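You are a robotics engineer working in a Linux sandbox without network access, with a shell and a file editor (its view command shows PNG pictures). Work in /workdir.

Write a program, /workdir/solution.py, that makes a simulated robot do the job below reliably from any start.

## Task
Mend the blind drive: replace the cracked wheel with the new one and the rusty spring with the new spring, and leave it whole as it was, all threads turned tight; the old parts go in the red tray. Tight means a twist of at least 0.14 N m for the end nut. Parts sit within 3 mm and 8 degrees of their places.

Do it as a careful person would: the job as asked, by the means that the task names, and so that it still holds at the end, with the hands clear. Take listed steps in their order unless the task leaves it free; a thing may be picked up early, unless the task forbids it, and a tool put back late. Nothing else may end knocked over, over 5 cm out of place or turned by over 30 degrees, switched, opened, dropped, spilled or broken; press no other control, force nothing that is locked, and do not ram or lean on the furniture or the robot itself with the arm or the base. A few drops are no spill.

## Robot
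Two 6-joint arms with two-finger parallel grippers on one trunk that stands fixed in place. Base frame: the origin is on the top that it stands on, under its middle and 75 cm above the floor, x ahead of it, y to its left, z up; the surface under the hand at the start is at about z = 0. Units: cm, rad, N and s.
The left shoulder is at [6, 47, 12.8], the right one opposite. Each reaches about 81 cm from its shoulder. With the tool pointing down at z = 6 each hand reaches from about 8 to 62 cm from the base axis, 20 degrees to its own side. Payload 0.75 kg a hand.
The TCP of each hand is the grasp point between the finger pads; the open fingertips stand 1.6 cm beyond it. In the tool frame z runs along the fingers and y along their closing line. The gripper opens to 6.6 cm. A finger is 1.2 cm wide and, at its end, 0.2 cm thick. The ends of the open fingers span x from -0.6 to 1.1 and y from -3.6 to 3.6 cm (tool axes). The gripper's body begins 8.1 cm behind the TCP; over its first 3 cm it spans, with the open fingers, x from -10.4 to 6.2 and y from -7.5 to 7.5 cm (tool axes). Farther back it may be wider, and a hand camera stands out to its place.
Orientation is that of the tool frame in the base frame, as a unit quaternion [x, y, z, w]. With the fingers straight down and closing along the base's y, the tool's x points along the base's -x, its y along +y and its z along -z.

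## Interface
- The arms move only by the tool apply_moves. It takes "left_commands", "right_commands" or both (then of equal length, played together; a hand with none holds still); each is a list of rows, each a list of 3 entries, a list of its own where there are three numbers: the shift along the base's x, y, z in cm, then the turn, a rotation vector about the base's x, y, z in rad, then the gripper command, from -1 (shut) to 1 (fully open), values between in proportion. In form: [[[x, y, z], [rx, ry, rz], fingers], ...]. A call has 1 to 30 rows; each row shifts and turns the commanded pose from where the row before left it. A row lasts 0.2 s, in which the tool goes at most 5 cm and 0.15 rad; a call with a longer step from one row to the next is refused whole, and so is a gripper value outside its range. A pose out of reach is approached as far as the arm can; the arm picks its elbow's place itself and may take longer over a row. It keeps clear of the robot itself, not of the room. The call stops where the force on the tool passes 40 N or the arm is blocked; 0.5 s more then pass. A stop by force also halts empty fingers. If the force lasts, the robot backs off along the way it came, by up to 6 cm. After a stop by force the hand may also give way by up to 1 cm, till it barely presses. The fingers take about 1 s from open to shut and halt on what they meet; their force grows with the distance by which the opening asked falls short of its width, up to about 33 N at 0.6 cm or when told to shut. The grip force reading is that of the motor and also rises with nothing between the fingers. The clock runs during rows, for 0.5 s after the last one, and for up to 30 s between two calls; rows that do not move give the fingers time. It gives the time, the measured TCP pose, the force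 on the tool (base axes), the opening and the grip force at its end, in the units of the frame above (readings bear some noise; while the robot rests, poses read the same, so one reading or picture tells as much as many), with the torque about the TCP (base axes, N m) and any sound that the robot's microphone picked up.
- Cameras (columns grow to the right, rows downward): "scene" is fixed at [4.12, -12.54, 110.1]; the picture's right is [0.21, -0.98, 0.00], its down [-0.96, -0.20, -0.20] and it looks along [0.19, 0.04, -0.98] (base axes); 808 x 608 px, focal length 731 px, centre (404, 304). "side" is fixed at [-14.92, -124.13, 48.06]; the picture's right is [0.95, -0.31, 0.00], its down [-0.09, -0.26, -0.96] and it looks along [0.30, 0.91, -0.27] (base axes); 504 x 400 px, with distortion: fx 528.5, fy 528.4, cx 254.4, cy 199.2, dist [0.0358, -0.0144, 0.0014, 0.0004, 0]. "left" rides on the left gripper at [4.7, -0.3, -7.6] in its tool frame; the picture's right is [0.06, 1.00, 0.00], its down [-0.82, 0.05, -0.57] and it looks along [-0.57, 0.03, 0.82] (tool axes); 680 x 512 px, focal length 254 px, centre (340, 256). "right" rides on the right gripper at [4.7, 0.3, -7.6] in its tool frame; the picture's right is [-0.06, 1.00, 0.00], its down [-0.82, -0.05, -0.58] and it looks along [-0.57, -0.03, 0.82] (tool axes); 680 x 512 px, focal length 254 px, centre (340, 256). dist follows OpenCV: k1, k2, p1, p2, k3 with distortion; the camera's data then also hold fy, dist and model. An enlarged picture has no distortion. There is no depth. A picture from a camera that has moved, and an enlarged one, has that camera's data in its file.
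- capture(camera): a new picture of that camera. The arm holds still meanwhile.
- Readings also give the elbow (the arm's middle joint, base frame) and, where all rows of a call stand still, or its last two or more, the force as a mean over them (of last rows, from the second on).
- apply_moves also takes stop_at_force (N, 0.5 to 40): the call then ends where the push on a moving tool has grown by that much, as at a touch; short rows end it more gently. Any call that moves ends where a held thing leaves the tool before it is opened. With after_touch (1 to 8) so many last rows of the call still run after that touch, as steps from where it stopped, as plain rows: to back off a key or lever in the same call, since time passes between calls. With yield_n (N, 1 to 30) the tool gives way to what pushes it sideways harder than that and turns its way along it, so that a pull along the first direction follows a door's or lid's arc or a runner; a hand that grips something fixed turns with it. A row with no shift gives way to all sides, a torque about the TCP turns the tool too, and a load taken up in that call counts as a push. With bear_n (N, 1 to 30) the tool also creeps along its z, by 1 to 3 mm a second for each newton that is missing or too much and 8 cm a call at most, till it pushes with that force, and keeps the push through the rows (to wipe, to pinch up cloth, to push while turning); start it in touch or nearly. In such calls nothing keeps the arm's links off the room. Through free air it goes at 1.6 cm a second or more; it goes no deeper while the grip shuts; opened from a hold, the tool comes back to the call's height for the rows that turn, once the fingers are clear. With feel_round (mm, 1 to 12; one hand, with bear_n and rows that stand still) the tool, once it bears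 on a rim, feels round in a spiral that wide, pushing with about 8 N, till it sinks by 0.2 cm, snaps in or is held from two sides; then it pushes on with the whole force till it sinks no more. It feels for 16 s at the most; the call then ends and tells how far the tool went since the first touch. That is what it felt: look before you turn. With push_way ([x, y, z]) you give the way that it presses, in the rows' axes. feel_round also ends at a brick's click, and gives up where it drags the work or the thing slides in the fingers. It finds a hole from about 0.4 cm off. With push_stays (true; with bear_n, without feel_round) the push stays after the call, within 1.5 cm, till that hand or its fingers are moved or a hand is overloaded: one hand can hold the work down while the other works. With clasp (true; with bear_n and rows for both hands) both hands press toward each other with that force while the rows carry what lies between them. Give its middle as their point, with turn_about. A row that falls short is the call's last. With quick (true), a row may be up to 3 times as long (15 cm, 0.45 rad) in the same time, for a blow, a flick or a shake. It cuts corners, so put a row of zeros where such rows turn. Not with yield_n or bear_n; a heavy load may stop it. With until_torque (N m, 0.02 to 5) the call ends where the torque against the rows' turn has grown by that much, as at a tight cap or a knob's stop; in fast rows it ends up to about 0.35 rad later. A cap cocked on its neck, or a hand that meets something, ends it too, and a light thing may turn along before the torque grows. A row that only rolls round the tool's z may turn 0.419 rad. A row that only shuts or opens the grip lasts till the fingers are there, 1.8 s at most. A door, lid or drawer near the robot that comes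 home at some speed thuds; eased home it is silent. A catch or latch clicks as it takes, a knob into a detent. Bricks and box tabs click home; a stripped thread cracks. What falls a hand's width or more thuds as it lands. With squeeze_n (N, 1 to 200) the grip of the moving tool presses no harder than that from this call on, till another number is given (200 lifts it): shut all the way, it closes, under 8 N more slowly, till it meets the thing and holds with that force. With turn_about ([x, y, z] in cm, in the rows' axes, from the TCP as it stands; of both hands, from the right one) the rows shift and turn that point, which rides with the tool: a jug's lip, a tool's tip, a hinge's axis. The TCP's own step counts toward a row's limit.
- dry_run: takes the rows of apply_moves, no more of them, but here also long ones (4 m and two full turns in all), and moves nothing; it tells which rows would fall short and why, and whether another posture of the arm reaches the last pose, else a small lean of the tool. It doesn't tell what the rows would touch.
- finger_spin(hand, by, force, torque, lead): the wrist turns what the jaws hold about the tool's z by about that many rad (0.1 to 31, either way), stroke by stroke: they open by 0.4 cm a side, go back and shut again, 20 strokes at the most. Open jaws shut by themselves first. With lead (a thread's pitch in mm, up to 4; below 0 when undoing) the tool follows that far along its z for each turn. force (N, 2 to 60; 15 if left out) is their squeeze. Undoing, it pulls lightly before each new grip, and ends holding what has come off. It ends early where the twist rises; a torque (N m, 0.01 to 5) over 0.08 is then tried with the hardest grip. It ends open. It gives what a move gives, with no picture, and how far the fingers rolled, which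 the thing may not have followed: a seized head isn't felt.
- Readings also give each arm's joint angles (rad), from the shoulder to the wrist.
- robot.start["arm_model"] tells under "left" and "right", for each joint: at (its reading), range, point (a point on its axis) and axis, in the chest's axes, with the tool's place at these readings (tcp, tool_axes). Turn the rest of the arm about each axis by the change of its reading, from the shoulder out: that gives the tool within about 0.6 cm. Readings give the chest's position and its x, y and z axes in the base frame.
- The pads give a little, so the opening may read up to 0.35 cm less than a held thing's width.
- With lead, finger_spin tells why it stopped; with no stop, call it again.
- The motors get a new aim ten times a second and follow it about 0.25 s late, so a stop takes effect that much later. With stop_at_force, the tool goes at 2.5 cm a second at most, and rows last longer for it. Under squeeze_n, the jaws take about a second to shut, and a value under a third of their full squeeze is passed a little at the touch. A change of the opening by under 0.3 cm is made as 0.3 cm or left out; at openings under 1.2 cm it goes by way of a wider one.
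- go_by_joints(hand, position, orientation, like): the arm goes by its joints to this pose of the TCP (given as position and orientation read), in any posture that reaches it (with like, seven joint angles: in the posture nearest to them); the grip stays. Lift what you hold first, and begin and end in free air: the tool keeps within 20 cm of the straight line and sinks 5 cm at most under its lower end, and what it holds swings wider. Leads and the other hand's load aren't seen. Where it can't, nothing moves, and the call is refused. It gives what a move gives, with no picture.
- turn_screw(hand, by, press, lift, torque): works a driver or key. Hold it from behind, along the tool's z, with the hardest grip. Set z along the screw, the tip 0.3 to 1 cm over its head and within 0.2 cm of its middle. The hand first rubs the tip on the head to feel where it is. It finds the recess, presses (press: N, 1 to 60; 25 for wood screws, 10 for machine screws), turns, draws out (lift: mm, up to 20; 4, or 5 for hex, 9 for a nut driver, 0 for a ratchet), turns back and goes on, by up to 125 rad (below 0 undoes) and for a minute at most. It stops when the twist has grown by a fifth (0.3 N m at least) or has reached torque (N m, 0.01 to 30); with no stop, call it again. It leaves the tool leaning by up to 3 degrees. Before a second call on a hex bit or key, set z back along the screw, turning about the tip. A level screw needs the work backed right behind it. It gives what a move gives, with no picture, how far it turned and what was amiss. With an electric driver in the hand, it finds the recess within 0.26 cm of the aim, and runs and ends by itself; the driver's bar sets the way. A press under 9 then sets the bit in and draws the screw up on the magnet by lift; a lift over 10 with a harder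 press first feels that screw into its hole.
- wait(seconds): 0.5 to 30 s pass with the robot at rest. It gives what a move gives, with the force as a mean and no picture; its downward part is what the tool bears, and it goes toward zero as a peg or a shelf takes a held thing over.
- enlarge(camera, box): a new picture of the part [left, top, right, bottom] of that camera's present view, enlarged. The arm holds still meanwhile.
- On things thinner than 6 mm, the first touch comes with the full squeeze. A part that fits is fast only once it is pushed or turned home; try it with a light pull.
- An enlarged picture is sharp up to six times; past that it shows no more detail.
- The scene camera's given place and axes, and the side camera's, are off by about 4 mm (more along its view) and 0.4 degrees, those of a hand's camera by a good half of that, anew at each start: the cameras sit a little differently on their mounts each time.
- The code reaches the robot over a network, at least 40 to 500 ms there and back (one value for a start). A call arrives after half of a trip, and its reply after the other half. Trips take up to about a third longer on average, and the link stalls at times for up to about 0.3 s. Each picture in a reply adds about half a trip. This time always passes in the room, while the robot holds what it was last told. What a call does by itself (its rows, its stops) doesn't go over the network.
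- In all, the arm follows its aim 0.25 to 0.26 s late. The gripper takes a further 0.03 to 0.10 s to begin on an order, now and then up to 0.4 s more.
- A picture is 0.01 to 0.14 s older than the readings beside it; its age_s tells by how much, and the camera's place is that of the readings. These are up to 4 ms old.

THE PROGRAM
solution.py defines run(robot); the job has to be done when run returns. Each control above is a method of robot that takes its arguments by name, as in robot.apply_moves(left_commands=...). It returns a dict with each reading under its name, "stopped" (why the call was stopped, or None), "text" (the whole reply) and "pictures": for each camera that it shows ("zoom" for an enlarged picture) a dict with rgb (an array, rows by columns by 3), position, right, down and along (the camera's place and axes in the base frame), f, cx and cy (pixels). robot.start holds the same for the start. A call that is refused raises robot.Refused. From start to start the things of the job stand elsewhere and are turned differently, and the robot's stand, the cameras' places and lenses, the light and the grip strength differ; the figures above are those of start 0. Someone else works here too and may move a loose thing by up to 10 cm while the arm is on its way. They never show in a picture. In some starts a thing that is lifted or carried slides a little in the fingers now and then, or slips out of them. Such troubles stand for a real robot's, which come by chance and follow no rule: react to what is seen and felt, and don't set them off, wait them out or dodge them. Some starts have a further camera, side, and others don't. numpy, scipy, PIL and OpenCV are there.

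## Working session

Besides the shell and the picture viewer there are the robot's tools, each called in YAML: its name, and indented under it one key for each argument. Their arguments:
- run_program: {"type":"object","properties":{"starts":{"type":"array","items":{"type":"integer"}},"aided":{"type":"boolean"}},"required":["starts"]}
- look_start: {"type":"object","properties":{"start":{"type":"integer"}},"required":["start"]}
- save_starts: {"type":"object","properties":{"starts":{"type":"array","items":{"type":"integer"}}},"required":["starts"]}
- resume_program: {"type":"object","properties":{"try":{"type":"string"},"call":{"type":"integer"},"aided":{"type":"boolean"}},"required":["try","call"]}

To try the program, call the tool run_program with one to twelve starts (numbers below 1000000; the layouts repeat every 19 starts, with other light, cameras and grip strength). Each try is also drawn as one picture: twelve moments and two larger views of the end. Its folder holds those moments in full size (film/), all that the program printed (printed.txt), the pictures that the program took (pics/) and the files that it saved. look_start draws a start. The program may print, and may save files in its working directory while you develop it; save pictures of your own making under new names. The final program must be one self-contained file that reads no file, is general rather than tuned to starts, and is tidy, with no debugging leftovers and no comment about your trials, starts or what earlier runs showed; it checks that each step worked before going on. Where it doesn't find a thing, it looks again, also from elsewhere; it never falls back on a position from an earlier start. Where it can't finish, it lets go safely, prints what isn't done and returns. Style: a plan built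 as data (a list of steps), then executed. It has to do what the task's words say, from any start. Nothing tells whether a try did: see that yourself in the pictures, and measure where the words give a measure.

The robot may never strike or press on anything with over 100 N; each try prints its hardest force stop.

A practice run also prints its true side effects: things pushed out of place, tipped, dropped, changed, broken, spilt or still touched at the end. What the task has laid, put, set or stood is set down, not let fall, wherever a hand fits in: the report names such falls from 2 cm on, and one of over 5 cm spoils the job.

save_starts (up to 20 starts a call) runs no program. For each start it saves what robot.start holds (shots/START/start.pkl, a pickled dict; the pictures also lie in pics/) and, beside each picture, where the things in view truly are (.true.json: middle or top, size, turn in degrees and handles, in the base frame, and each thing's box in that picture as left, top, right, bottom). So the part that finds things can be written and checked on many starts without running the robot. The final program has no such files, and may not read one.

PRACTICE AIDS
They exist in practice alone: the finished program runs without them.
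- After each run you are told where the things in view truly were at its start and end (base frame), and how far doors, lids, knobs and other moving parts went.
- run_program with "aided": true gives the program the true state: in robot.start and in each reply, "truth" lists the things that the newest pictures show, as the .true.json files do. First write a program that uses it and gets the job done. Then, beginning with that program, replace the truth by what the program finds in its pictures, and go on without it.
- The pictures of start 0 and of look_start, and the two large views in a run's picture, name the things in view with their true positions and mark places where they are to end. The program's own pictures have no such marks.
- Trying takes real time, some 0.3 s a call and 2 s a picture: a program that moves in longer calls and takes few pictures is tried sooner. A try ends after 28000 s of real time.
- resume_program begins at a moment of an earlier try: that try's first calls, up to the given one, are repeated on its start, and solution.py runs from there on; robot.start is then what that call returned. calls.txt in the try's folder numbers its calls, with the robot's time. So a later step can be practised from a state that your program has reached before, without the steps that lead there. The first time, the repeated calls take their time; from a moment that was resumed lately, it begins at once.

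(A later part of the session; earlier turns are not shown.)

```bash
cd /workdir && ls && wc -l src/*.py && cat src/f_bench.py
```

```text
arm.py
blk.py
build.py
dev.py
devkit.py
ed.py
ex1.py
ex10.py
ex2.py
ex3.py
ex4.py
ex5.py
ex6.py
ex7.py
ex8.py
ex9.py
fake.py
fake0.py
kin.py
lib.py
mont.py
old
pics
runs
shots
show.py
solution.py
src
start0
tmp
vis.py
  139 src/a_geo.py
  239 src/b_vis.py
   84 src/c_block.py
   82 src/d_parts.py
  272 src/e_arm.py
  320 src/f_bench.py
  293 src/g_work.py
   31 src/h_plan.py
 1460 total
# ---------------------------------------------------------------- what is where

CELL = 0.4
AREA = grid(np.arange(-2, 50, CELL), np.arange(-54, 54, CELL))      # the part of the table that the arms work on
REGIONS = [corners((*low, 0), (*high, 3))                           # its parts, the likeliest first
           for low, high in (((9, -2), (45, 46)), ((9, -42), (45, 6)), ((-2, 0), (14, 40)), ((-2, -40), (14, 0)))]
LOOKOUTS = [(28, 0.3), (22, 1.2), (34, 1.0), (46, 1.0), (44, 0.45)]  # distance from the shoulder, angle inward
SLOPES = arc(0.22, 0, count=6)[:, :3]                               # tilts of a part that rests on the mat's edge
LEANS = np.arange(-5, 6) * 0.15
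EASY_GAIN, FULL_GAIN = 6, 15        # how much farther a leaning hand reaches with ease, and at most


@dataclass(eq=False)
class Part:
    name: str
    shape: Shape
    warm: bool                      # brown or yellow, rather than grey or white
    place: str = 'unknown'          # or: pin, likely pin, hand, table, tray
    pose: np.ndarray = None         # in the frame of the block, of the hand, or else of the base
    offered: bool = False           # it was offered to the pin since it was last gripped
    tight: bool = False

    def reached(self, goal):
        return {'table': self.place in ('table', 'tray'), 'tray': self.place == 'tray', 'tight': self.tight,
                'pin': self.place == 'pin' and self.pose[2, 3] < self.shape.landing + 0.35}[goal]

    def looks_right(self, picture, fit, support):
        if fit.support < support:
            return False
        colours, seen = picture.colours(apply(fit.pose, self.shape.skin(picture.eye(fit.pose))))
        red, _, blue = colours[seen].sum(0)
        return seen.any() and (red > 1.32 * blue) == self.warm


def reds(picture, points):
    """For each point, 1 if it is seen red, -1 if it is seen in another colour, and 0 if it is not seen."""
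    colours, seen = picture.colours(points)
    return np.where(colours[..., 0] > 1.5 * colours[..., 1:].max(-1), 1, -1).astype(np.float32) * seen


def tray_in(picture, yaw):
    """The pose, turned within a right angle of yaw, at which the tray covers the most red; None if too little."""
    votes = reds(picture, AREA + [0, 0, MAT + TRAY_RIM - 0.4])
    around, most, best = grid(*[np.arange(-21, 22) * CELL] * 2), 0.3, None
    for turn in yaw + np.arange(-30, 30) * np.pi / 60:
        stencil = np.clip((TRAY_HALF - abs(around @ rot([0, 0, turn]))[..., :2]).min(-1) / CELL + 0.5, 0, 1)
        shares = cv2.filter2D(votes, -1, stencil / stencil.sum(), borderType=cv2.BORDER_CONSTANT)
        if shares.max() > most:
            most, best = shares.max(), shift(*AREA.reshape(-1, 3)[shares.argmax(), :2], MAT) @ spin(turn)
    return best


def room_in(picture):
    """For each cell of the area, how far the plain ground reaches round it, and how far the green mat."""
    colours, seen = picture.colours(AREA + [0, 0, MAT])
    tone = cv2.GaussianBlur(np.log(colours + 15), (0, 0), 0.6)
    plain = cv2.morphologyEx(tone, cv2.MORPH_GRADIENT, np.ones((3, 3))).max(-1) < 0.2
    green = tone @ [-1, 2, -1] > 0.2
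    return [cv2.distanceTransform(cells.astype(np.uint8), cv2.DIST_L2, 5) * CELL
            for cells in (seen & plain, green)]


def tiles(spacing):
    low, high = AREA[0, 0, :2] + spacing / 2, AREA[-1, -1, :2]
    places = grid(*[np.arange(start, end, spacing) for start, end in zip(low, high)])
    return [shift(x, y, MAT) for x, y, _ in places.reshape(-1, 3)]


class Bench:
    """What is known of the things on the table, and the looks that keep it up to date."""

    def __init__(self, robot):
        self.robot, self.lens = robot, Lens(robot, 'scene')
        self.arms = [Arm(robot, side) for side in ('left', 'right')]
        self.calibration = Calibration(self.arms)
        self.introduced = set()                     # the arms that have seen the block where it now stands
        self.active = set(self.arms)                # the arms that are not at home
        self.tray, self.tray_known = spin(np.pi / 2), False
        self.misses = []                            # parts, each with a place where a hand did not find it
        self.bad_spots = []                         # places where a part could not be set down
        self.parts = {name: Part(name, shape, warm, *(('pin', shift(z=shape.seat)) if fitted else ()))
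                      for name, shape, warm, fitted in PARTS}

    @property
    def block(self):
        return self.calibration.block

    def at(self, *places):
        return [part for part in self.parts.values() if part.place in places]

    def nearest_arm(self, frame):
        return max(self.arms, key=lambda arm: arm.spare(frame[:3, 3] + WRIST))

    def pin_tubes(self):
        """The solids on the pin's axis, in the block's frame."""
        return [tube for part in self.at('pin', 'likely pin') for tube in part.shape.tubes_at(part.pose[2, 3])]

    def in_tray(self, places):
        return (abs(apply(inv(self.tray), places)[..., :2]) < TRAY_HALF).all(-1)

    def obstacles(self, skip):
        loose = [apply(part.pose, part.shape.rims()) for part in self.at('table', 'tray') if part is not skip]
        return np.vstack([TRUNK_POINTS, apply(self.block, BLOCK_POINTS), apply(self.tray, TRAY_POINTS), *loose])

    def hand_for(self, arm, part, frame):
        """The hand pose for a part at frame that is in range and clear of things, with little roll or lean."""
        grasps = [inv(part.pose)] if part is arm.load else [part.shape.grasp(lean) for lean in LEANS]
        obstacles, boxes = self.obstacles(part), gripper_boxes(part.shape.width + 1.4)

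        def merit(hand):
            points = apply(inv(hand), obstacles)
            clear = min(norm(points - np.clip(points, *box), axis=1).min() for box in boxes)
            over_mat = apply(hand, corners(*boxes[-1]))[:, 2].min() - MAT
            roll = step_between(arm.facing(apply(hand, -WRIST)), hand)[5]
            return (min(clear, over_mat, 2) + 4 * min(arm.spare_for(hand), 0)
                    - 0.3 * abs(roll) - 8 * lean_of(inv(frame) @ hand))

        return max((frame @ spin(step * np.pi / 12) @ grasp for step in range(24) for grasp in grasps), key=merit)

    # ------------------------------------------------------------ taking turns

    def send_home(self, but=None):
        for arm in self.arms:
            if arm in self.active and arm is not but:
                arm.travel(arm.facing(arm.polar(22, 0.15, 21)))
                self.active.remove(arm)

    def call_up(self, arm):
        """Give an arm the table to itself."""
        self.send_home(but=arm)
        self.active.add(arm)

    def use(self, arm):
        """Call up an arm and see that it is calibrated on the block."""
        if self.block is None:
            self.find_block()
        self.call_up(arm)
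        if arm not in self.introduced:
            arm.travel(arm.raised(arm.facing(self.block[:3, 3]), 19.6, 3))
            turns = [flip + turn for flip in (0, np.pi) for turn in (-0.1, -0.05, 0, 0.05, 0.1)]
            guesses = [shift(z=z) @ self.block @ spin(turn) for turn in turns for z in (-1, 0, 1)]
            self.take_bearings(arm, arm.look(), guesses, 5)
            self.see_block(arm)
            self.introduced.add(arm)

    # ------------------------------------------------------------ searching the whole area

    def scene(self, points=None):
        """A picture from the scene camera, enlarged to just show the points if any are given."""
        return self.lens.take(self.lens.first.camera, points)

    def viewpoints(self):
        """The scene camera, then each hand's at its lookouts; with each, the regions that it shows well."""
        self.send_home()
        yield self.scene, REGIONS
        for arm, (distance, angle) in product(self.arms, LOOKOUTS):
            self.call_up(arm)
            arm.travel(arm.facing(arm.polar(distance, angle, 22)))
            yield arm.look_past_load, [arm.polar(distance, angle) + corners((-12, -12, 0), (12, 12, 3))]

    def find_block(self):
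        for look, _ in self.viewpoints():
            picture = look()
            spacing = np.clip(0.16 * picture.camera[2, 3], 6, 14)
            guesses = [tile @ spin(step * np.pi / 24) for tile in tiles(spacing) for step in range(48)]
            fits = picture.search(block_outline(self.pin_tubes()), guesses, 0.6 * spacing, (2, 2, 1, .05, .05, .1), 20)
            if fits and fits[0].support > 0.7 and fits[0].count > 200:
                self.calibration.block = shift(z=MAT - fits[0].pose[2, 3]) @ upright(fits[0].pose)
                self.calibration.doubt_block(1, 0.05)
                return
        raise Trouble('the block is nowhere to be seen')

    def find_tray(self):
        for look, _ in self.viewpoints():
            if self.note_tray(look()):
                return
        raise Trouble('the tray is nowhere to be seen')

    def note_tray(self, picture):
        tray = tray_in(picture, rotvec(self.tray[:3, :3])[2])
        self.tray_known = tray is not None
        if self.tray_known:
            for part in self.at('tray'):
                part.pose = tray @ inv(self.tray) @ part.pose
            self.tray = tray
        return self.tray_known

    def sightings(self, picture, part):
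        """Poses at which a picture may show a part: within reach, and where no other thing is known to be."""
        known = [apply(other.pose, other.shape.rims(0.2)) for other in self.at('table', 'tray')]
        picture = picture.without(*known, *[apply(self.block, body) for body in BLOCK_BODIES])
        fits = picture.coarser(16, AREA.mean((0, 1))).search(part.shape.outline(), tiles(5), 3,
                                                             (1, 1, 0.3, 0.15, 0.15, 0.001), 30)
        poses = []
        for fit in fits:
            place = fit.pose[:3, 3]
            if (fit.count > 70 and part.looks_right(picture, fit, 0.45)
                    and self.nearest_arm(fit.pose).spare(place + WRIST + [0, 0, 6]) > -FULL_GAIN
                    and sum(missed is part and norm(at - place) < 2 for missed, at in self.misses) < 2
                    and all(norm(other[:3, 3] - place) > 2 for other in poses)):
                poses.append(upright(fit.pose))
        return poses[:4]

    def find_part(self, part):
        """Search for a part. A sighting counts only if an enlarged picture bears it out."""
        for look, regions in self.viewpoints():
            for frame in (frame for region in regions for frame in self.sightings(look(region), part)):
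                if self.measure(look(apply(frame, part.shape.rims(1))), part, [frame], SLOPES, 0.8) is not None:
                    part.place, part.pose = 'table', frame
                    return
        raise Trouble(f'the {part.name} is nowhere to be seen')

    def free_spot(self, part, holder, taker):
        """A plain place, well away from all else, where one arm can put a part and it or the other can take it."""
        places, radius = AREA + [0, 0, MAT], part.shape.radius
        clear = cKDTree(self.obstacles(part)[:, :2]).query(AREA[..., :2])[0] - radius
        from_pin = norm(places - self.block[:3, 3], axis=-1)
        spare = {arm: arm.spare(places + WRIST + [0, 0, 6]) for arm in self.arms}
        allowed = ((clear > 2) & (from_pin > 9) & (spare[holder] > 0) & (spare[taker] > 1 - EASY_GAIN)
                   & (AREA[..., 0] < 38) & (abs(AREA[..., 1]) < 38) & ~self.in_tray(places))
        for spot in self.bad_spots:
            allowed &= norm(places - spot, axis=-1) > 4
        in_the_way = sum(np.clip(spare[arm] + 8, 0, 4) for arm in self.arms if arm not in (holder, taker))
        merit = (np.minimum(clear, 5) + np.minimum(spare[holder], 2) + np.minimum(spare[taker], 2)
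                 - 0.7 * in_the_way - 0.1 * from_pin)
        for wanted, hindrance in ((2.0, 3), (1.0, np.inf)):
            room, mat = room_in(self.scene().without(*[body for arm in self.arms for body in arm.bodies()]))
            fits = allowed & (room > radius + wanted) & (in_the_way < hindrance)
            if fits.any():
                return places[fits][(merit + np.minimum(room, 5) + 0.8 * np.minimum(mat, 6))[fits].argmax()]
            self.send_home()
        raise Trouble(f'there is no room for the {part.name}')

    # ------------------------------------------------------------ close looks

    def take_bearings(self, arm, picture, guesses, reach):
        """Fit the block in a hand's picture and correct the calibration by it."""
        fit = arm.past_load(picture).lock(block_outline(self.pin_tubes()), guesses, reach,
                                          (2, 2, 2, 0.1, 0.1, 0.1), (11, 40))
        if fit.support < 0.5 or fit.count < 100:
            self.calibration.block, self.introduced = None, set()
            raise Trouble('the block is not where it was')
        if abs(step_between(self.block, fit.pose)[5]) > np.pi / 2:
            self.calibration.block = self.block @ spin(np.pi)
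        self.calibration.update(arm, fit)

    def see_block(self, arm):
        """Take bearings from an enlarged picture of the block, which also shows any held part."""
        points = [apply(self.block, body) for body in BLOCK_BODIES]
        held = [apply(arm.hand @ arm.load.pose, arm.load.shape.rims(0.4))] if arm.load else []
        picture = arm.look(np.vstack(points + held))
        self.take_bearings(arm, picture, [self.block @ spin(turn) for turn in (-0.05, 0, 0.05)], 1.5)
        picture.camera = arm.camera
        return picture

    def see_guard(self, arm):
        """Tells whether the chain guard lies in its place."""
        picture = arm.look_past_load(apply(self.block, BLOCK_BODIES[1])).coarser(40, self.block[:3, 3])
        fit = picture.fit(guard_outline, self.block, (5, 4, 3, 2), (0.05, 0.05, 0.03, 0.003, 0.003, 0.003))
        return fit.support > 0.6

    @staticmethod
    def measure(picture, part, frames, tilts, reach, others=(), give=0.08):
        """The pose of a part that lies within reach of one of the frames, or None.

        Its tilt is theirs, give or take so much, unless one of the further tilts fits clearly better.
        """
        shape = part.shape
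        turns, turn = (np.arange(8) * np.pi / 40, 0.3) if shape.lobed else ([0], 0.001)

        def best_fit(tilts, give):
            guesses = [frame @ pose(rot(tilt)) @ spin(angle) for frame, tilt, angle in product(frames, tilts, turns)]
            return picture.lock(shape.outline(others), guesses, reach, (0.5, 0.5, 0.5, give, give, turn), (25, 55))

        fit = best_fit([np.zeros(3)], 0.01 if shape.coiled else give)
        if len(tilts) and not shape.coiled:
            tilted = best_fit(tilts, 0.08)
            fit = tilted if tilted.count > 1.15 * fit.count else fit
        return fit.pose if fit.count > 30 and part.looks_right(picture, fit, 0.48) else None

    def see_on_pin(self, arm, part, rises=(0,)):
        """Look at the block and measure a part on top of its stack. Tells whether the part is there."""
        self.calibration.doubt_block(0.15, 0.01)
        picture, height = self.see_block(arm), part.pose[2, 3]
        others = [(radius, low - height, high - height, bore) for radius, low, high, bore in BARE_PIN]
        frames = [self.block @ shift(z=rise) @ upright(part.pose) for rise in rises]
        seen = self.measure(picture, part, frames, [], 0.3, others)
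        if seen is None or norm((inv(self.block) @ seen)[:2, 3]) > 0.4:
            part.place = 'likely pin'
            return False
        part.place, part.pose = 'pin', inv(self.block) @ seen
        return True

    def see_in_hand(self, arm):
        """Look at the block and measure how the held part sits in the fingers."""
        part, picture = arm.load, self.see_block(arm)
        if part.shape.coiled:
            return
        closing_line = inv(part.pose)[:3, 1]
        seen = self.measure(picture, part, [arm.hand @ shift(z=slide) @ part.pose for slide in (0, 0.5)],
                            [-0.2 * closing_line, 0.2 * closing_line], 0.6)
        if seen is None:
            raise Trouble('it is not seen in the fingers')
        part.pose = inv(arm.hand) @ seen

    def inspect(self, arm, part):
        """Measure a loose part from just above it. Tells whether it is there."""
        self.use(arm)
        arm.asked = FULL_OPENING
        arm.travel(arm.raised(self.hand_for(arm, part, upright(part.pose)), 7.0))
        picture = arm.look(apply(part.pose, part.shape.rims(2.5)))
        seen = self.measure(picture, part, [upright(part.pose)], SLOPES, 2.5, give=0.015)
        if seen is None:
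            part.place = 'unknown'
            self.misses.append((part, part.pose[:3, 3]))
            return False
        on_red = reds(picture, apply(seen, arc(part.shape.radius + 0.7, 0)[:, :3])).mean() > 0
        part.place = 'tray' if on_red and self.in_tray(seen[:3, 3]) else 'table'
        part.pose = seen if tilt_of(seen) > 0.09 else upright(seen)
        return True
```

```bash
cd /workdir && cat src/g_work.py
```

```text
# ---------------------------------------------------------------- handling the parts

LIGHT_SQUEEZE, SQUEEZE, FULL_SQUEEZE = 6, 20, 200      # N
PITCH = 0.125
STROKE = 5.6
LEAD = PITCH * STROKE / (2 * np.pi)
FIRM_TWIST, LEAST_TWIST = 0.36, 0.29        # N m as read, with the wrist's own friction
TRAY_SLOTS = {SPRING: 3.3, WHEEL: -2.3}
SIDE_STEPS = [np.zeros(2), *arc(0.09, 0, sweep=4 * np.pi, count=5)[:, :2]]


class Fitter(Bench):
    def carry_out(self, part, goal):
        """Get a part from wherever it is to a goal, taking stock and going on after each trouble."""
        troubles, shaken = 0, False
        for _ in range(40):
            try:
                if shaken:
                    self.recover()
                    shaken = False
                if part.reached(goal):
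                    return
                if troubles == 8:
                    break
                self.advance(part, goal)
            except (Trouble, self.robot.Refused) as trouble:
                print(f'{part.name}: {trouble}')
                troubles, shaken = min(troubles + 1, 8), True
        raise Trouble(f'gave up on the {part.name}')

    def advance(self, part, goal):
        """Do the next thing that brings a part nearer to its goal."""
        if self.block is None:
            return self.find_block()
        if not self.tray_known:
            return self.find_tray()
        if part.place == 'unknown':
            return self.find_part(part)
        at_pin = self.nearest_arm(self.block)
        if part.place == 'likely pin':
            return self.check_pin(at_pin, part)
        if part.place == 'pin':
            return self.fasten(at_pin, part) if goal == 'tight' else self.take_off_pin(at_pin, part)
        holder = next((arm for arm in self.arms if arm.load is part), None)
        last = {'table': holder, 'tray': self.nearest_arm(self.tray)}.get(goal, at_pin)
        if holder is None:
            reaches = last.spare(part.pose[:3, 3] + WRIST + [0, 0, 6]) > -EASY_GAIN
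            return self.pick_up(last if reaches else self.nearest_arm(part.pose), part)
        self.use(holder)
        if holder is last and goal == 'tray':
            return self.put_in_tray(holder)
        if holder is last and goal != 'table' and not part.offered and lean_of(part.pose) < 0.25:
            return self.put_on_pin(holder)
        self.bad_spots.append(self.free_spot(part, holder, last))
        self.set_down(holder, shift(*self.bad_spots[-1]))
        self.bad_spots.pop()

    def recover(self):
        """Take stock of what the hands hold, and raise them."""
        for arm in self.active:
            if arm.load:
                arm.set_fingers(0)
            if arm.load and not self.holds(arm, arm.load):
                over_pin = self.block is not None and norm((arm.hand - self.block)[:2, 3]) < 2
                self.release(arm, 'likely pin' if over_pin else 'unknown', shift(z=arm.load.shape.landing))
            elif not arm.load:
                arm.set_fingers(np.clip(arm.opening + 1.2, 3, FULL_OPENING))
            if arm.hand[2, 3] < CRUISE - 0.5:
                arm.move(arm.raised(arm.hand, CRUISE), pace=1, free=False)

    def stand_back(self):
        """Set down anything still held, and take both hands home."""
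        for part in self.at('hand'):
            self.carry_out(part, 'table')
        self.recover()
        self.send_home()

    # ------------------------------------------------------------ gripping and letting go

    @staticmethod
    def holds(arm, part):
        return abs(arm.opening - part.shape.width) < 0.35

    def check_hold(self, arm):
        if not self.holds(arm, arm.load):
            raise Trouble('it is not in the fingers')

    def grip(self, arm, part, hand, heights, squeeze=SQUEEZE, rise=0.0):
        """Come down round a part, go back up by any rise, and shut the fingers on it."""
        arm.asked = part.shape.width + 1.4
        arm.approach(hand, heights)
        if rise:
            arm.move(shift(z=heights[-1] + rise) @ hand, pace=0.3)
        arm.set_fingers(0, squeeze_n=squeeze)
        if not self.holds(arm, part):
            raise Trouble('the fingers missed it')

    @staticmethod
    def take_up(arm, part, where):
        """Count a gripped part as held; the fingers have centred it."""
        part.place, part.pose, part.offered, arm.load = 'hand', inv(arm.hand) @ where, False, part
        part.pose[1, 3] = 0

    @staticmethod
    def release(arm, place, where):
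        part, arm.load = arm.load, None
        part.place, part.pose = place, where
        arm.set_fingers(part.shape.width + 1.3)

    # ------------------------------------------------------------ table and tray

    def pick_up(self, arm, part):
        if not self.inspect(arm, part):
            raise Trouble('it is not where it was')
        above = part.shape.height - part.shape.tip + 0.7
        self.grip(arm, part, self.hand_for(arm, part, part.pose), (above, 0.9, 0.3, 0))
        self.take_up(arm, part, part.pose)
        arm.move(shift(z=4) @ arm.hand, pace=1.5)
        self.check_hold(arm)

    def set_down(self, arm, frame):
        self.call_up(arm)
        part = arm.load
        hand = self.hand_for(arm, part, frame)
        arm.travel(shift(z=4.5) @ hand)
        arm.move(shift(z=1) @ hand, pace=0.8)
        self.check_hold(arm)
        if not arm.touch_down(shift(z=0.1) @ hand, MAT + 0.6):
            raise Trouble('it met no ground')
        self.release(arm, 'table', arm.hand @ part.pose)
        arm.move(shift(z=part.shape.height - part.shape.tip + 1) @ arm.hand, pace=1)
        if not self.inspect(arm, part):
            raise Trouble('it is not where it was set down')

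    def put_in_tray(self, arm):
        arm.travel(arm.raised(arm.facing(self.tray[:3, 3]) @ shift(x=-2), CRUISE + 4.5))
        self.check_hold(arm)
        if not self.note_tray(arm.look_past_load()):
            raise Trouble('the tray is not where it was')
        self.set_down(arm, self.tray @ shift(TRAY_SLOTS[arm.load.shape], 0, TRAY_FLOOR))

    # ------------------------------------------------------------ the pin

    def over_pin(self, arm, height, roll=0.0):
        return arm.facing(self.block[:3, 3] + [0, 0, height], roll)

    def look_down_pin(self, arm, part, roll, rises=(0,)):
        """Stand over the pin with open fingers and measure the part on top of the stack, if it is there."""
        self.use(arm)
        arm.asked = FULL_OPENING
        arm.travel(self.over_pin(arm, PIN_TOP + FINGER_END + 1.6, roll))
        return self.see_on_pin(arm, part, rises)

    def check_pin(self, arm, part):
        """Look, if need be from two sides, whether a part is on the pin."""
        roll = arm.joints[5]
        if not (self.look_down_pin(arm, part, roll)
                or self.look_down_pin(arm, part, roll - np.copysign(1.6, roll), (-0.7, -0.35, 0, 0.4, 0.8, 1.2))):
            part.place = 'unknown'
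            raise Trouble('it is not on the pin')

    def on_block(self, arm):
        """The held part's pose in the block's frame."""
        return inv(self.block) @ arm.hand @ arm.load.pose

    def on_axis(self, arm, height, aside=(0, 0)):
        """The hand pose that has the held part on the pin's axis at a height, turned as it is now."""
        return self.block @ pose(upright(self.on_block(arm))[:3, :3], (*aside, height)) @ inv(arm.load.pose)

    def slide_to(self, arm, height, stage, aside=(0, 0)):
        """Slide the held part along the pin in stages of about so many cm. Tells whether nothing held it up."""
        start = self.on_block(arm)[2, 3]
        for level in np.linspace(start, height, int(abs(height - start) / stage) + 2)[1:]:
            arm.move(self.on_axis(arm, level, aside), pace=max(0.4 * stage, 0.4), free=False)
            self.check_hold(arm)
            if self.on_block(arm)[2, 3] > level + (0.35 if arm.upthrust > 5 else 0.7):
                return False
        return True

    def lower_to_seat(self, arm):
        """Slide the held part down till it rests on its seat, and let go. Where it catches, try a little aside."""
        shape = arm.load.shape
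        for number, aside in enumerate(SIDE_STEPS):
            if number:
                arm.move(self.on_axis(arm, self.on_block(arm)[2, 3] + 0.4, aside), pace=0.4, free=False)
            if self.slide_to(arm, shape.landing - 1, 0.42, aside):
                raise Trouble('it met no seat')
            height = self.on_block(arm)[2, 3]
            if height < shape.landing + shape.slack:
                arm.ease()
                self.release(arm, 'likely pin', self.on_block(arm))
                return arm.move(arm.raised(arm.hand, MAT + PIN_TOP + FINGER_END + 1), pace=1.5)
            if height > (PIN_TOP + PIN_STEP) / 2 and shape is not NUT:
                break
        raise Trouble('it caught on the pin')

    def lift_wheel(self, arm, wheel, height):
        """Raise a wheel out of the chain guard. If the guard comes too, put both back.

        They cling when pressed together, so a rising hand grips the wheel lightly and lifts it slowly.
        """
        self.grip(arm, wheel, self.over_pin(arm, height + WHEEL.hold), (2.2, 1, 0.3, -0.15), LIGHT_SQUEEZE, rise=0.3)
        self.take_up(arm, wheel, self.block @ shift(z=height))
        arm.move(self.on_axis(arm, height + 0.7), pace=0.04, free=False)
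        arm.set_fingers(0, squeeze_n=SQUEEZE)
        self.slide_to(arm, WHEEL.seat + 4, 2)
        if not self.see_guard(arm):
            self.lower_to_seat(arm)
            raise Trouble('the chain guard comes up with it')

    def take_off_pin(self, arm, part):
        if part.shape is NUT:
            self.unscrew(arm, part)
        else:
            if not self.look_down_pin(arm, part, 0):
                raise Trouble('it is not seen on the pin')
            height = max(part.shape.seat, part.pose[2, 3] - 0.15)
            if part.shape is WHEEL:
                self.lift_wheel(arm, part, height)
            else:
                self.grip(arm, part, self.over_pin(arm, height + part.shape.hold), (2.2, 1, 0.3, 0))
                self.take_up(arm, part, self.block @ shift(z=height))
        self.slide_to(arm, CRUISE - MAT - part.shape.hold, 2)
        self.calibration.doubt_block(0.15, 0.01)
        self.see_in_hand(arm)

    def put_on_pin(self, arm):
        part = arm.load
        part.offered = True
        arm.travel(self.hand_for(arm, part, self.block @ shift(z=CRUISE - MAT - part.shape.hold)))
        self.check_hold(arm)
        self.see_in_hand(arm)
        for height in (1.3, 0.7):
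            arm.move(self.on_axis(arm, PIN_TOP + height), pace=0.8)
        self.see_in_hand(arm)
        arm.approach(self.on_axis(arm, PIN_TOP), (0.5, 0.3, 0.2))
        self.lower_to_seat(arm)

    # ------------------------------------------------------------ the nut

    def grip_nut(self, arm, nut, roll, first):
        """Centre the hand on the pin with the wrist rolled this far, and shut it on the nut."""
        if first:
            seen = self.look_down_pin(arm, nut, roll, NUT.seat - nut.pose[2, 3] + NUT.run * np.array([0, 0.5, 1]))
        else:
            arm.set_fingers(NUT.width + 1.4)
            arm.roll(roll - arm.joints[5])
            seen = self.see_on_pin(arm, nut)
        if not seen:
            raise Trouble('it is not seen on the pin')
        hand = self.over_pin(arm, nut.pose[2, 3] + NUT.hold + 0.05, roll)
        self.grip(arm, nut, hand, (1.6, 0.7, 0.2, 0) if first else (0,), FULL_SQUEEZE)

    def unscrew(self, arm, nut):
        """Turn the nut stroke by stroke till it follows a light pull."""
        for stroke in range(12):
            self.grip_nut(arm, nut, -STROKE / 2, stroke == 0)
            arm.move(shift(z=0.06) @ arm.hand, free=False)
            if stroke == 0:
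                arm.roll(0.6, turn_a_row=0.06)
            arm.roll(STROKE / 2 - arm.joints[5], LEAD)
            nut.pose = shift(z=LEAD) @ nut.pose
            if nut.pose[2, 3] > NUT.landing - 0.24:
                low = arm.hand
                arm.move(shift(z=0.3) @ low, free=False)
                rise = arm.hand[2, 3] - low[2, 3]
                if rise > 0.14:
                    return self.take_up(arm, nut, shift(z=rise) @ self.block @ nut.pose)
                arm.move(shift(z=-0.03) @ low, free=False)
        raise Trouble('it does not come off its thread')

    def fasten(self, arm, nut):
        """Run the nut down stroke by stroke till its twist rises at its seat, and tighten it."""
        for stroke in range(14):
            self.grip_nut(arm, nut, STROKE / 2, stroke == 0)
            arm.move(shift(z=-0.08) @ arm.hand, free=False)
            pace = 0.08 if nut.pose[2, 3] < NUT.seat + 0.2 else 0.25
            stopped = arm.roll(-STROKE / 2 - arm.joints[5], -LEAD, pace, until_torque=0.08)
            nut.pose = shift(z=LEAD * (arm.joints[5] / STROKE - 0.5)) @ nut.pose
            if stopped and nut.pose[2, 3] < NUT.seat + 0.25 and self.tighten(arm, nut):
                nut.tight = True
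                return self.recover()
        raise Trouble('it does not run down its thread')

    def tighten(self, arm, nut):
        """Turn the nut on in small steps till it bears a firm twist. Tells whether it is tight."""
        self.grip_nut(arm, nut, 0.5, False)
        twists = []
        while len(twists) < 40 and max(twists, default=0) < FIRM_TWIST:
            arm.roll(-0.022)
            twists.append(-arm.twist)
        arm.ease()
        return max(twists) > LEAST_TWIST
```

```bash
cd /workdir && cat src/a_geo.py src/b_vis.py
```

```text
"""Mend the blind drive: strip the pin, bin the old wheel and spring, rebuild it with the new ones.

Lengths are in cm and angles in rad. Poses are 4 x 4 matrices. The origin of a part is the
middle of its underside; that of the block is where the pin's axis meets the mat.
"""
from dataclasses import dataclass
from itertools import product

import cv2
import numpy as np
from numpy.linalg import inv, norm
from scipy.spatial import cKDTree
from scipy.spatial.transform import Rotation


# ---------------------------------------------------------------- geometry

def rot(vector):
    return Rotation.from_rotvec(vector).as_matrix()


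def rotvec(matrix):
    return Rotation.from_matrix(matrix).as_rotvec()


def pose(turn=np.eye(3), place=(0, 0, 0)):
    result = np.eye(4)
    result[:3, :3], result[:3, 3] = turn, place
    return result


def shift(x=0.0, y=0.0, z=0.0):
    return pose(place=(x, y, z))


def spin(angle):
    return pose(rot([0, 0, angle]))


def apply(frame, points):
    return np.asarray(points, float) @ frame[:3, :3].T + frame[:3, 3]


def unit(vectors):
    return vectors / (norm(vectors, axis=-1, keepdims=True) + 1e-12)


def gap(to, start):
    """Shift and turn, in the common axes, that lead from one pose to another."""
    return np.r_[to[:3, 3] - start[:3, 3], rotvec(to[:3, :3] @ start[:3, :3].T)]


def nudged(frame, step):
    """The frame after a shift and turn in its own axes."""
    return frame @ pose(rot(step[3:]), step[:3])


def step_between(start, to):
    change = inv(start) @ to
    return np.r_[change[:3, 3], rotvec(change[:3, :3])]


def between(start, to, share):
    step = gap(to, start) * share
    return pose(rot(step[3:]) @ start[:3, :3], start[:3, 3] + step[:3])


def pointing_down(place, yaw):
    """Tool pose with the fingers down; at yaw 0 the hand camera is on the robot's side."""
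    return pose(rot([0, 0, yaw]) @ rot([0, np.pi, 0]), place)


def tilt_of(frame):
    return np.arccos(np.clip(frame[2, 2], -1, 1))


def lean_of(hand):
    return np.pi - tilt_of(hand)


def upright(frame):
    """The frame stood straight, with its place and its turn about the vertical kept."""
    return shift(*frame[:3, 3]) @ spin(np.arctan2(frame[1, 0] - frame[0, 1], frame[0, 0] + frame[1, 1]))


def corners(low, high):
    return np.array(list(product(*zip(low, high))), float)


def grid(xs, ys):
    return np.stack(np.meshgrid(xs, ys, [0.0], indexing='ij'), -1)[:, :, 0]


def kalman(state, cover, slope, surprise, noise):
    gain = cover @ slope.T @ inv(slope @ cover @ slope.T + noise)
    cover = cover - gain @ slope @ cover
    return state + gain @ surprise, (cover + cover.T) / 2


class Chain:
    """Kinematics of one arm. On either side, a growing last angle turns a lowered hand anticlockwise."""
    JOINTS = [0, 1, 3, 4, 5, 6]

    def __init__(self, start, side):
        model = start['arm_model'][side]
        chest = pose(np.array(start['chest axes']).T, start['chest position'])
        tool_axes = Rotation.from_matrix(np.array(model['tool_axes']).T).as_matrix()
        self.tool = chest @ pose(tool_axes, model['tcp'])
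        self.points = apply(chest, model['point'])[self.JOINTS]
        axes = unit(np.array(model['axis'])[self.JOINTS] @ chest[:3, :3].T)
        self.signs = np.r_[np.ones(5), -np.sign(axes[5] @ self.tool[:3, 2])]
        self.axes, self.rest = axes * self.signs[:, None], self.joints_of(model['at'])

    def joints_of(self, readings):
        return np.array(readings)[self.JOINTS] * self.signs

    def forward(self, joints):
        """The tool's pose and its Jacobian."""
        frame, axes, points = np.eye(4), [], []
        turns = rot(self.axes * (joints - self.rest)[:, None])
        for axis, point, turn in zip(self.axes, self.points, turns):
            axes.append(frame[:3, :3] @ axis)
            points.append(apply(frame, point))
            frame = frame @ pose(turn, point - turn @ point)
        frame = frame @ self.tool
        return frame, np.hstack([np.cross(axes, frame[:3, 3] - np.array(points)), axes]).T

    def place(self, joints):
        return self.forward(joints)[0]

    def solve(self, goal, joints):
        for _ in range(40):
            frame, jacobian = self.forward(joints)
            miss = gap(goal, frame)
            if abs(miss).max() < 1e-5:
                break
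            step = np.linalg.lstsq(jacobian, miss, rcond=None)[0]
            joints = joints + step * min(1, 0.3 / abs(step).max())
        return joints
# ---------------------------------------------------------------- fitting outlines to pictures
# An outline is a function of the eye's place that gives the visible edge points of a thing,
# one a row: the point and the edge's direction, in the thing's own frame.

FEWEST_POINTS = 25


def line(start, end, step=0.25, trim=0.15):
    start, end = np.array(start, float), np.array(end, float)
    length = norm(end - start)
    shares = np.linspace(trim / length, 1 - trim / length, max(int(length / step), 2))[:, None]
    return np.hstack([start + shares * (end - start), 0 * shares + (end - start) / length])


def arc(radius, z, middle=(0, 0), start=0.0, sweep=2 * np.pi, count=48):
    angle = start + (np.arange(count) + 0.5) / count * sweep
    cos, sin = np.cos(angle), np.sin(angle)
    return np.stack([middle[0] + radius * cos, middle[1] + radius * sin, z + 0 * cos, -sin, cos, 0 * cos], 1)


def lobes(radius, z, depth, count=10):
    angle = (np.arange(120) + 0.5) / 120 * 2 * np.pi
    out = np.stack([np.cos(angle), np.sin(angle), 0 * angle], 1)
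    reach, slope = radius + depth * np.cos(count * angle), -count * depth * np.sin(count * angle)
    along = slope[:, None] * out + reach[:, None] * np.cross([0, 0, 1], out)
    return np.hstack([reach[:, None] * out + [0, 0, z], unit(along)])


def flanks(eye, radius, low, high):
    """The two lines along which a cylinder stands out against the ground."""
    away = np.hypot(*eye[:2])
    if away < 1.15 * radius:
        return np.zeros((0, 6))
    angles = np.arctan2(eye[1], eye[0]) + np.arccos(radius / away) * np.array([-1, 1])
    feet = radius * np.stack([np.cos(angles), np.sin(angles)], 1)
    return np.vstack([line((*foot, low), (*foot, high), 0.15, 0.1) for foot in feet])


def behind_box(eye, points, low, high):
    ray = points - eye + 1e-9
    a, b = (np.array(low) - eye) / ray, (np.array(high) - eye) / ray
    return np.maximum(np.minimum(a, b).max(1), 0) < np.minimum(np.maximum(a, b).min(1), 1)


def behind_tube(eye, points, radius, low, high, bore=0.0):
    ray = points - eye + 1e-9
    square, along = (ray[:, :2] ** 2).sum(1), ray[:, :2] @ eye[:2]

    def crossings(r):
        half = np.sqrt(np.maximum(along ** 2 - square * (eye[:2] @ eye[:2] - r * r), 0))
        return (-along - half) / square, (-along + half) / square

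    a, b = (low + 0.02 - eye[2]) / ray[:, 2], (high - 0.02 - eye[2]) / ray[:, 2]
    enter, leave = crossings(radius - 0.02)
    enter = np.maximum(np.maximum(enter, np.minimum(a, b)), 0)
    leave = np.minimum(np.minimum(leave, np.maximum(a, b)), 1)
    hidden = enter < leave
    if bore:
        bore_enter, bore_leave = crossings(bore + 0.02)
        hidden &= (bore_enter > enter) | (bore_leave < leave)
    return hidden


def colour_dot(a, b):
    """Product of two colour gradients that counts a change of hue more than one of brightness."""
    return (a * b).mean(-1) + 3 * ((a * b).mean(-1) - a.mean(-1) * b.mean(-1))


@dataclass
class Fit:
    pose: np.ndarray
    support: float = 0.0            # share of the outline that lies on edges
    count: int = 0                  # its points that do
    weight: np.ndarray = None       # information on the pose, in the thing's axes


class Picture:
    """An image with its camera's pose and a mask of the pixels that are open to view."""

    def __init__(self, rgb, focal, centre, camera, mask=None):
        self.rgb, self.focal, self.centre, self.camera = rgb, focal, np.array(centre, float), camera
        self.size = np.array(rgb.shape[1::-1])
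        self.tone = cv2.GaussianBlur(np.sqrt(rgb.astype(np.float32) + 4) * 16, (0, 0), 0.7)
        self.open = np.ones(rgb.shape[:2], np.uint8) if mask is None else mask

    @classmethod
    def of(cls, shot, white=1.0):
        axes = Rotation.from_matrix(np.array([shot['right'], shot['down'], shot['along']]).T).as_matrix()
        rgb = np.minimum(np.round(shot['rgb'] / white), 255).astype(np.uint8)
        return cls(rgb, float(shot['f']), (shot['cx'] - 0.5, shot['cy'] - 0.5), pose(axes, shot['position']))

    def without(self, *bodies):
        """The picture less what these bodies, given by their corners, cover."""
        mask = self.open.copy()
        for body in bodies:
            cv2.fillConvexPoly(mask, cv2.convexHull(self.project(body).astype(np.int32)), 0)
        return Picture(self.rgb, self.focal, self.centre, self.camera, mask)

    def coarser(self, detail, place):
        """The picture shrunk to about so many pixels a cm at a place."""
        factor = self.focal / norm(place - self.camera[:3, 3]) / detail
        if factor < 1.2:
            return self
        rgb, mask = (cv2.resize(image, None, fx=1 / factor, fy=1 / factor, interpolation=cv2.INTER_AREA)
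                     for image in (self.rgb, self.open))
        return Picture(rgb, self.focal / factor, (self.centre + 0.5) / factor - 0.5, self.camera, mask)

    def project(self, points):
        seen = (points - self.camera[:3, 3]) @ self.camera[:3, :3]
        return self.centre + self.focal * seen[..., :2] / np.maximum(seen[..., 2:], 0.1)

    def sample(self, image, pixels):
        grid = pixels.astype(np.float32).reshape(len(pixels), -1, 2)
        values = cv2.remap(image, grid[..., 0], grid[..., 1], cv2.INTER_LINEAR, borderMode=cv2.BORDER_REPLICATE)
        return values.reshape(pixels.shape[:-1] + image.shape[2:])

    def shows(self, pixels):
        inside = ((pixels > 3) & (pixels < self.size - 4)).all(-1)
        return inside & (self.sample(self.open, pixels) > 0)

    def colours(self, points):
        """The colours at points, and which of these are in view."""
        pixels = self.project(points)
        return self.sample(self.rgb, pixels).astype(np.float32), self.shows(pixels)

    def eye(self, frame):
        return apply(inv(frame), self.camera[:3, 3])

    def trace(self, outline, frame):
        """Points of an outline that are in view, with their pixels and the edge normals there."""
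        edges = outline(self.eye(frame))
        points = apply(frame, edges[:, :3])
        pixels = self.project(points)
        along = unit(self.project(points + 1e-3 * edges[:, 3:] @ frame[:3, :3].T) - pixels)
        seen = self.shows(pixels) if len(edges) else np.zeros(0, bool)
        return edges[seen, :3], pixels[seen], along[seen, ::-1] * [-1, 1]

    def edges_across(self, pixels, normals, reach):
        """Offsets and strengths of the edges met along each normal."""
        steps, sideways = np.arange(-reach - 2, reach + 3.0), np.arange(-2, 3.0)
        grid = (pixels[:, None, None] + steps[:, None, None] * normals[:, None, None]
                + sideways[:, None] * (normals[:, ::-1] * [1, -1])[:, None, None])
        profile = self.sample(self.tone, grid).mean(2)
        slope = (profile[:, 2:] - profile[:, :-2]) / 2
        strength = np.sqrt(np.maximum(colour_dot(slope, slope), 0))
        before, here, after = strength[:, :-2], strength[:, 1:-1], strength[:, 2:]
        peak = (here > before) & (here >= after) & (here > 1.2)
        offset = steps[2:-2] + 0.5 * (before - after) / np.minimum(before - 2 * here + after, -1e-6)
        return offset * peak, here * peak

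    def fit(self, outline, guess, reaches, spread):
        """Pull an outline onto the edges, searching less far (in pixels) in each round."""
        frame, prior = guess, np.diag(1 / np.array(spread, float) ** 2)
        for reach in reaches:
            points, pixels, normals = self.trace(outline, frame)
            if len(points) < FEWEST_POINTS:
                return Fit(frame)
            offsets, strengths = self.edges_across(pixels, normals, reach + 1)
            view = inv(self.camera) @ frame
            seen = apply(view, points)
            pull = np.c_[normals, -(normals * seen[:, :2]).sum(1) / seen[:, 2]] * self.focal / seen[:, 2:]
            pull = pull @ view[:3, :3]
            slope = np.hstack([pull, np.cross(points, pull)])
            rows, step = np.arange(len(points)), np.zeros(6)
            for sigma in np.maximum(reach * np.array([0.7, 0.6, 0.5, 0.4, 0.35, 0.3]), 0.8):
                near = np.exp(-0.5 * ((offsets - (slope @ step)[:, None]) / sigma) ** 2)
                best = (np.sqrt(np.minimum(strengths, 25)) * near).argmax(1)
                offset, strength = offsets[rows, best], strengths[rows, best]
                miss = offset - slope @ step
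                trust = strength / (strength + 3) / (1 + (miss / (0.6 * sigma)) ** 2) / max(sigma, 1) ** 2 / 2
                weight = slope.T @ (slope * trust[:, None]) + prior
                step = np.linalg.solve(weight, slope.T @ (trust * offset) + prior @ step_between(frame, guess))
            frame = nudged(frame, step)
        good = (strength > 1.5) & (abs(offset - slope @ step) < 1.0)
        return Fit(frame, good.mean(), good.sum(), weight)

    def edge_field(self):
        """Edge direction at each pixel as a doubled-angle vector, so that the contrast's sign drops out."""
        gx, gy = (cv2.Sobel(self.tone, cv2.CV_32F, *order) / 8 for order in ((1, 0), (0, 1)))
        xx, yy, xy = colour_dot(gx, gx), colour_dot(gy, gy), colour_dot(gx, gy)
        return cv2.GaussianBlur(np.dstack([xx - yy, 2 * xy]) * (self.open / (xx + yy + 9))[..., None], (0, 0), 1.2)

    def slide(self, outline, guesses, reach):
        """Slide each guess in its own plane, by about reach cm at most; the best matches come first."""
        field, matches = self.edge_field(), []
        for frame in guesses:
            points, pixels, normals = self.trace(outline, frame)
            if len(points) < FEWEST_POINTS:
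                continue
            view = inv(self.camera) @ frame
            middle = apply(view, points.mean(0))
            span = int(reach * self.focal / max(middle[2], 5)) + 1
            corner = np.floor(pixels.min(0)).astype(int)
            cells = np.round(pixels - corner).astype(int)
            stencil = np.zeros((*(cells.max(0)[::-1] + 1), 2), np.float32)
            doubled = np.c_[normals[:, 0] ** 2 - normals[:, 1] ** 2, 2 * normals.prod(1)]
            np.add.at(stencil, (cells[:, 1], cells[:, 0]), doubled)
            window = cv2.warpAffine(field, np.float32([[1, 0, span - corner[0]], [0, 1, span - corner[1]]]),
                                    (stencil.shape[1] + 2 * span, stencil.shape[0] + 2 * span))
            scores = cv2.matchTemplate(window, stencil, cv2.TM_CCORR)
            row, column = np.unravel_index(scores.argmax(), scores.shape)
            ray = middle + np.array([column - span, row - span, 0]) * middle[2] / self.focal
            moved = ray * (view[:3, 2] @ middle) / (view[:3, 2] @ ray) - middle
            matches.append((scores.max(), self.camera @ shift(*moved) @ view))
        return [frame for _, frame in sorted(matches, key=lambda match: -match[0])]

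    def search(self, outline, guesses, reach, spread, count):
        """The best fits of an outline within reach of the guesses, the best first."""
        starts = self.slide(outline, guesses, reach)[:count]
        return sorted((self.fit(outline, start, (6, 4, 3, 2), spread) for start in starts), key=lambda fit: -fit.count)

    def lock(self, outline, guesses, reach, spread, details):
        """The best fit, found at the first of two details (pixels a cm) and refined at the second."""
        coarse, fine = (self.coarser(detail, guesses[0][:3, 3]) for detail in details)
        fits = coarse.search(outline, guesses, reach, spread, 5)
        return fine.fit(outline, fits[0].pose, (5, 4, 3, 2), spread) if fits else Fit(guesses[0])


class Lens:
    """One of the robot's cameras. Its colour cast is taken from the bright things in its first picture."""

    def __init__(self, robot, name):
        self.robot, self.name = robot, name
        shot = robot.start['pictures'][name]
        pixels = shot['rgb'][shot['rgb'].max(-1) < 250] + 1.0
        bright = pixels[pixels.min(1) >= np.percentile(pixels.min(1), 70)]
        self.white = np.median(bright / bright.mean(1, keepdims=True), 0)
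        self.first = Picture.of(shot, self.white)

    def take(self, camera, points=None):
        """A picture; if points are given, enlarged to just show them from the camera's present pose."""
        if points is None:
            return Picture.of(self.robot.capture(camera=self.name)['pictures'][self.name], self.white)
        pixels, size = self.first.project(apply(self.first.camera @ inv(camera), points)), self.first.size
        low, high = np.clip(pixels.min(0) - 10, 0, size), np.clip(pixels.max(0) + 10, 0, size)
        half = np.maximum((high - low) / 2, size / 12)
        middle = np.clip((low + high) / 2, half, size - half)
        box = [int(value) for value in np.r_[middle - half, middle + half]]
        return Picture.of(self.robot.enlarge(camera=self.name, box=box)['pictures']['zoom'], self.white)
```

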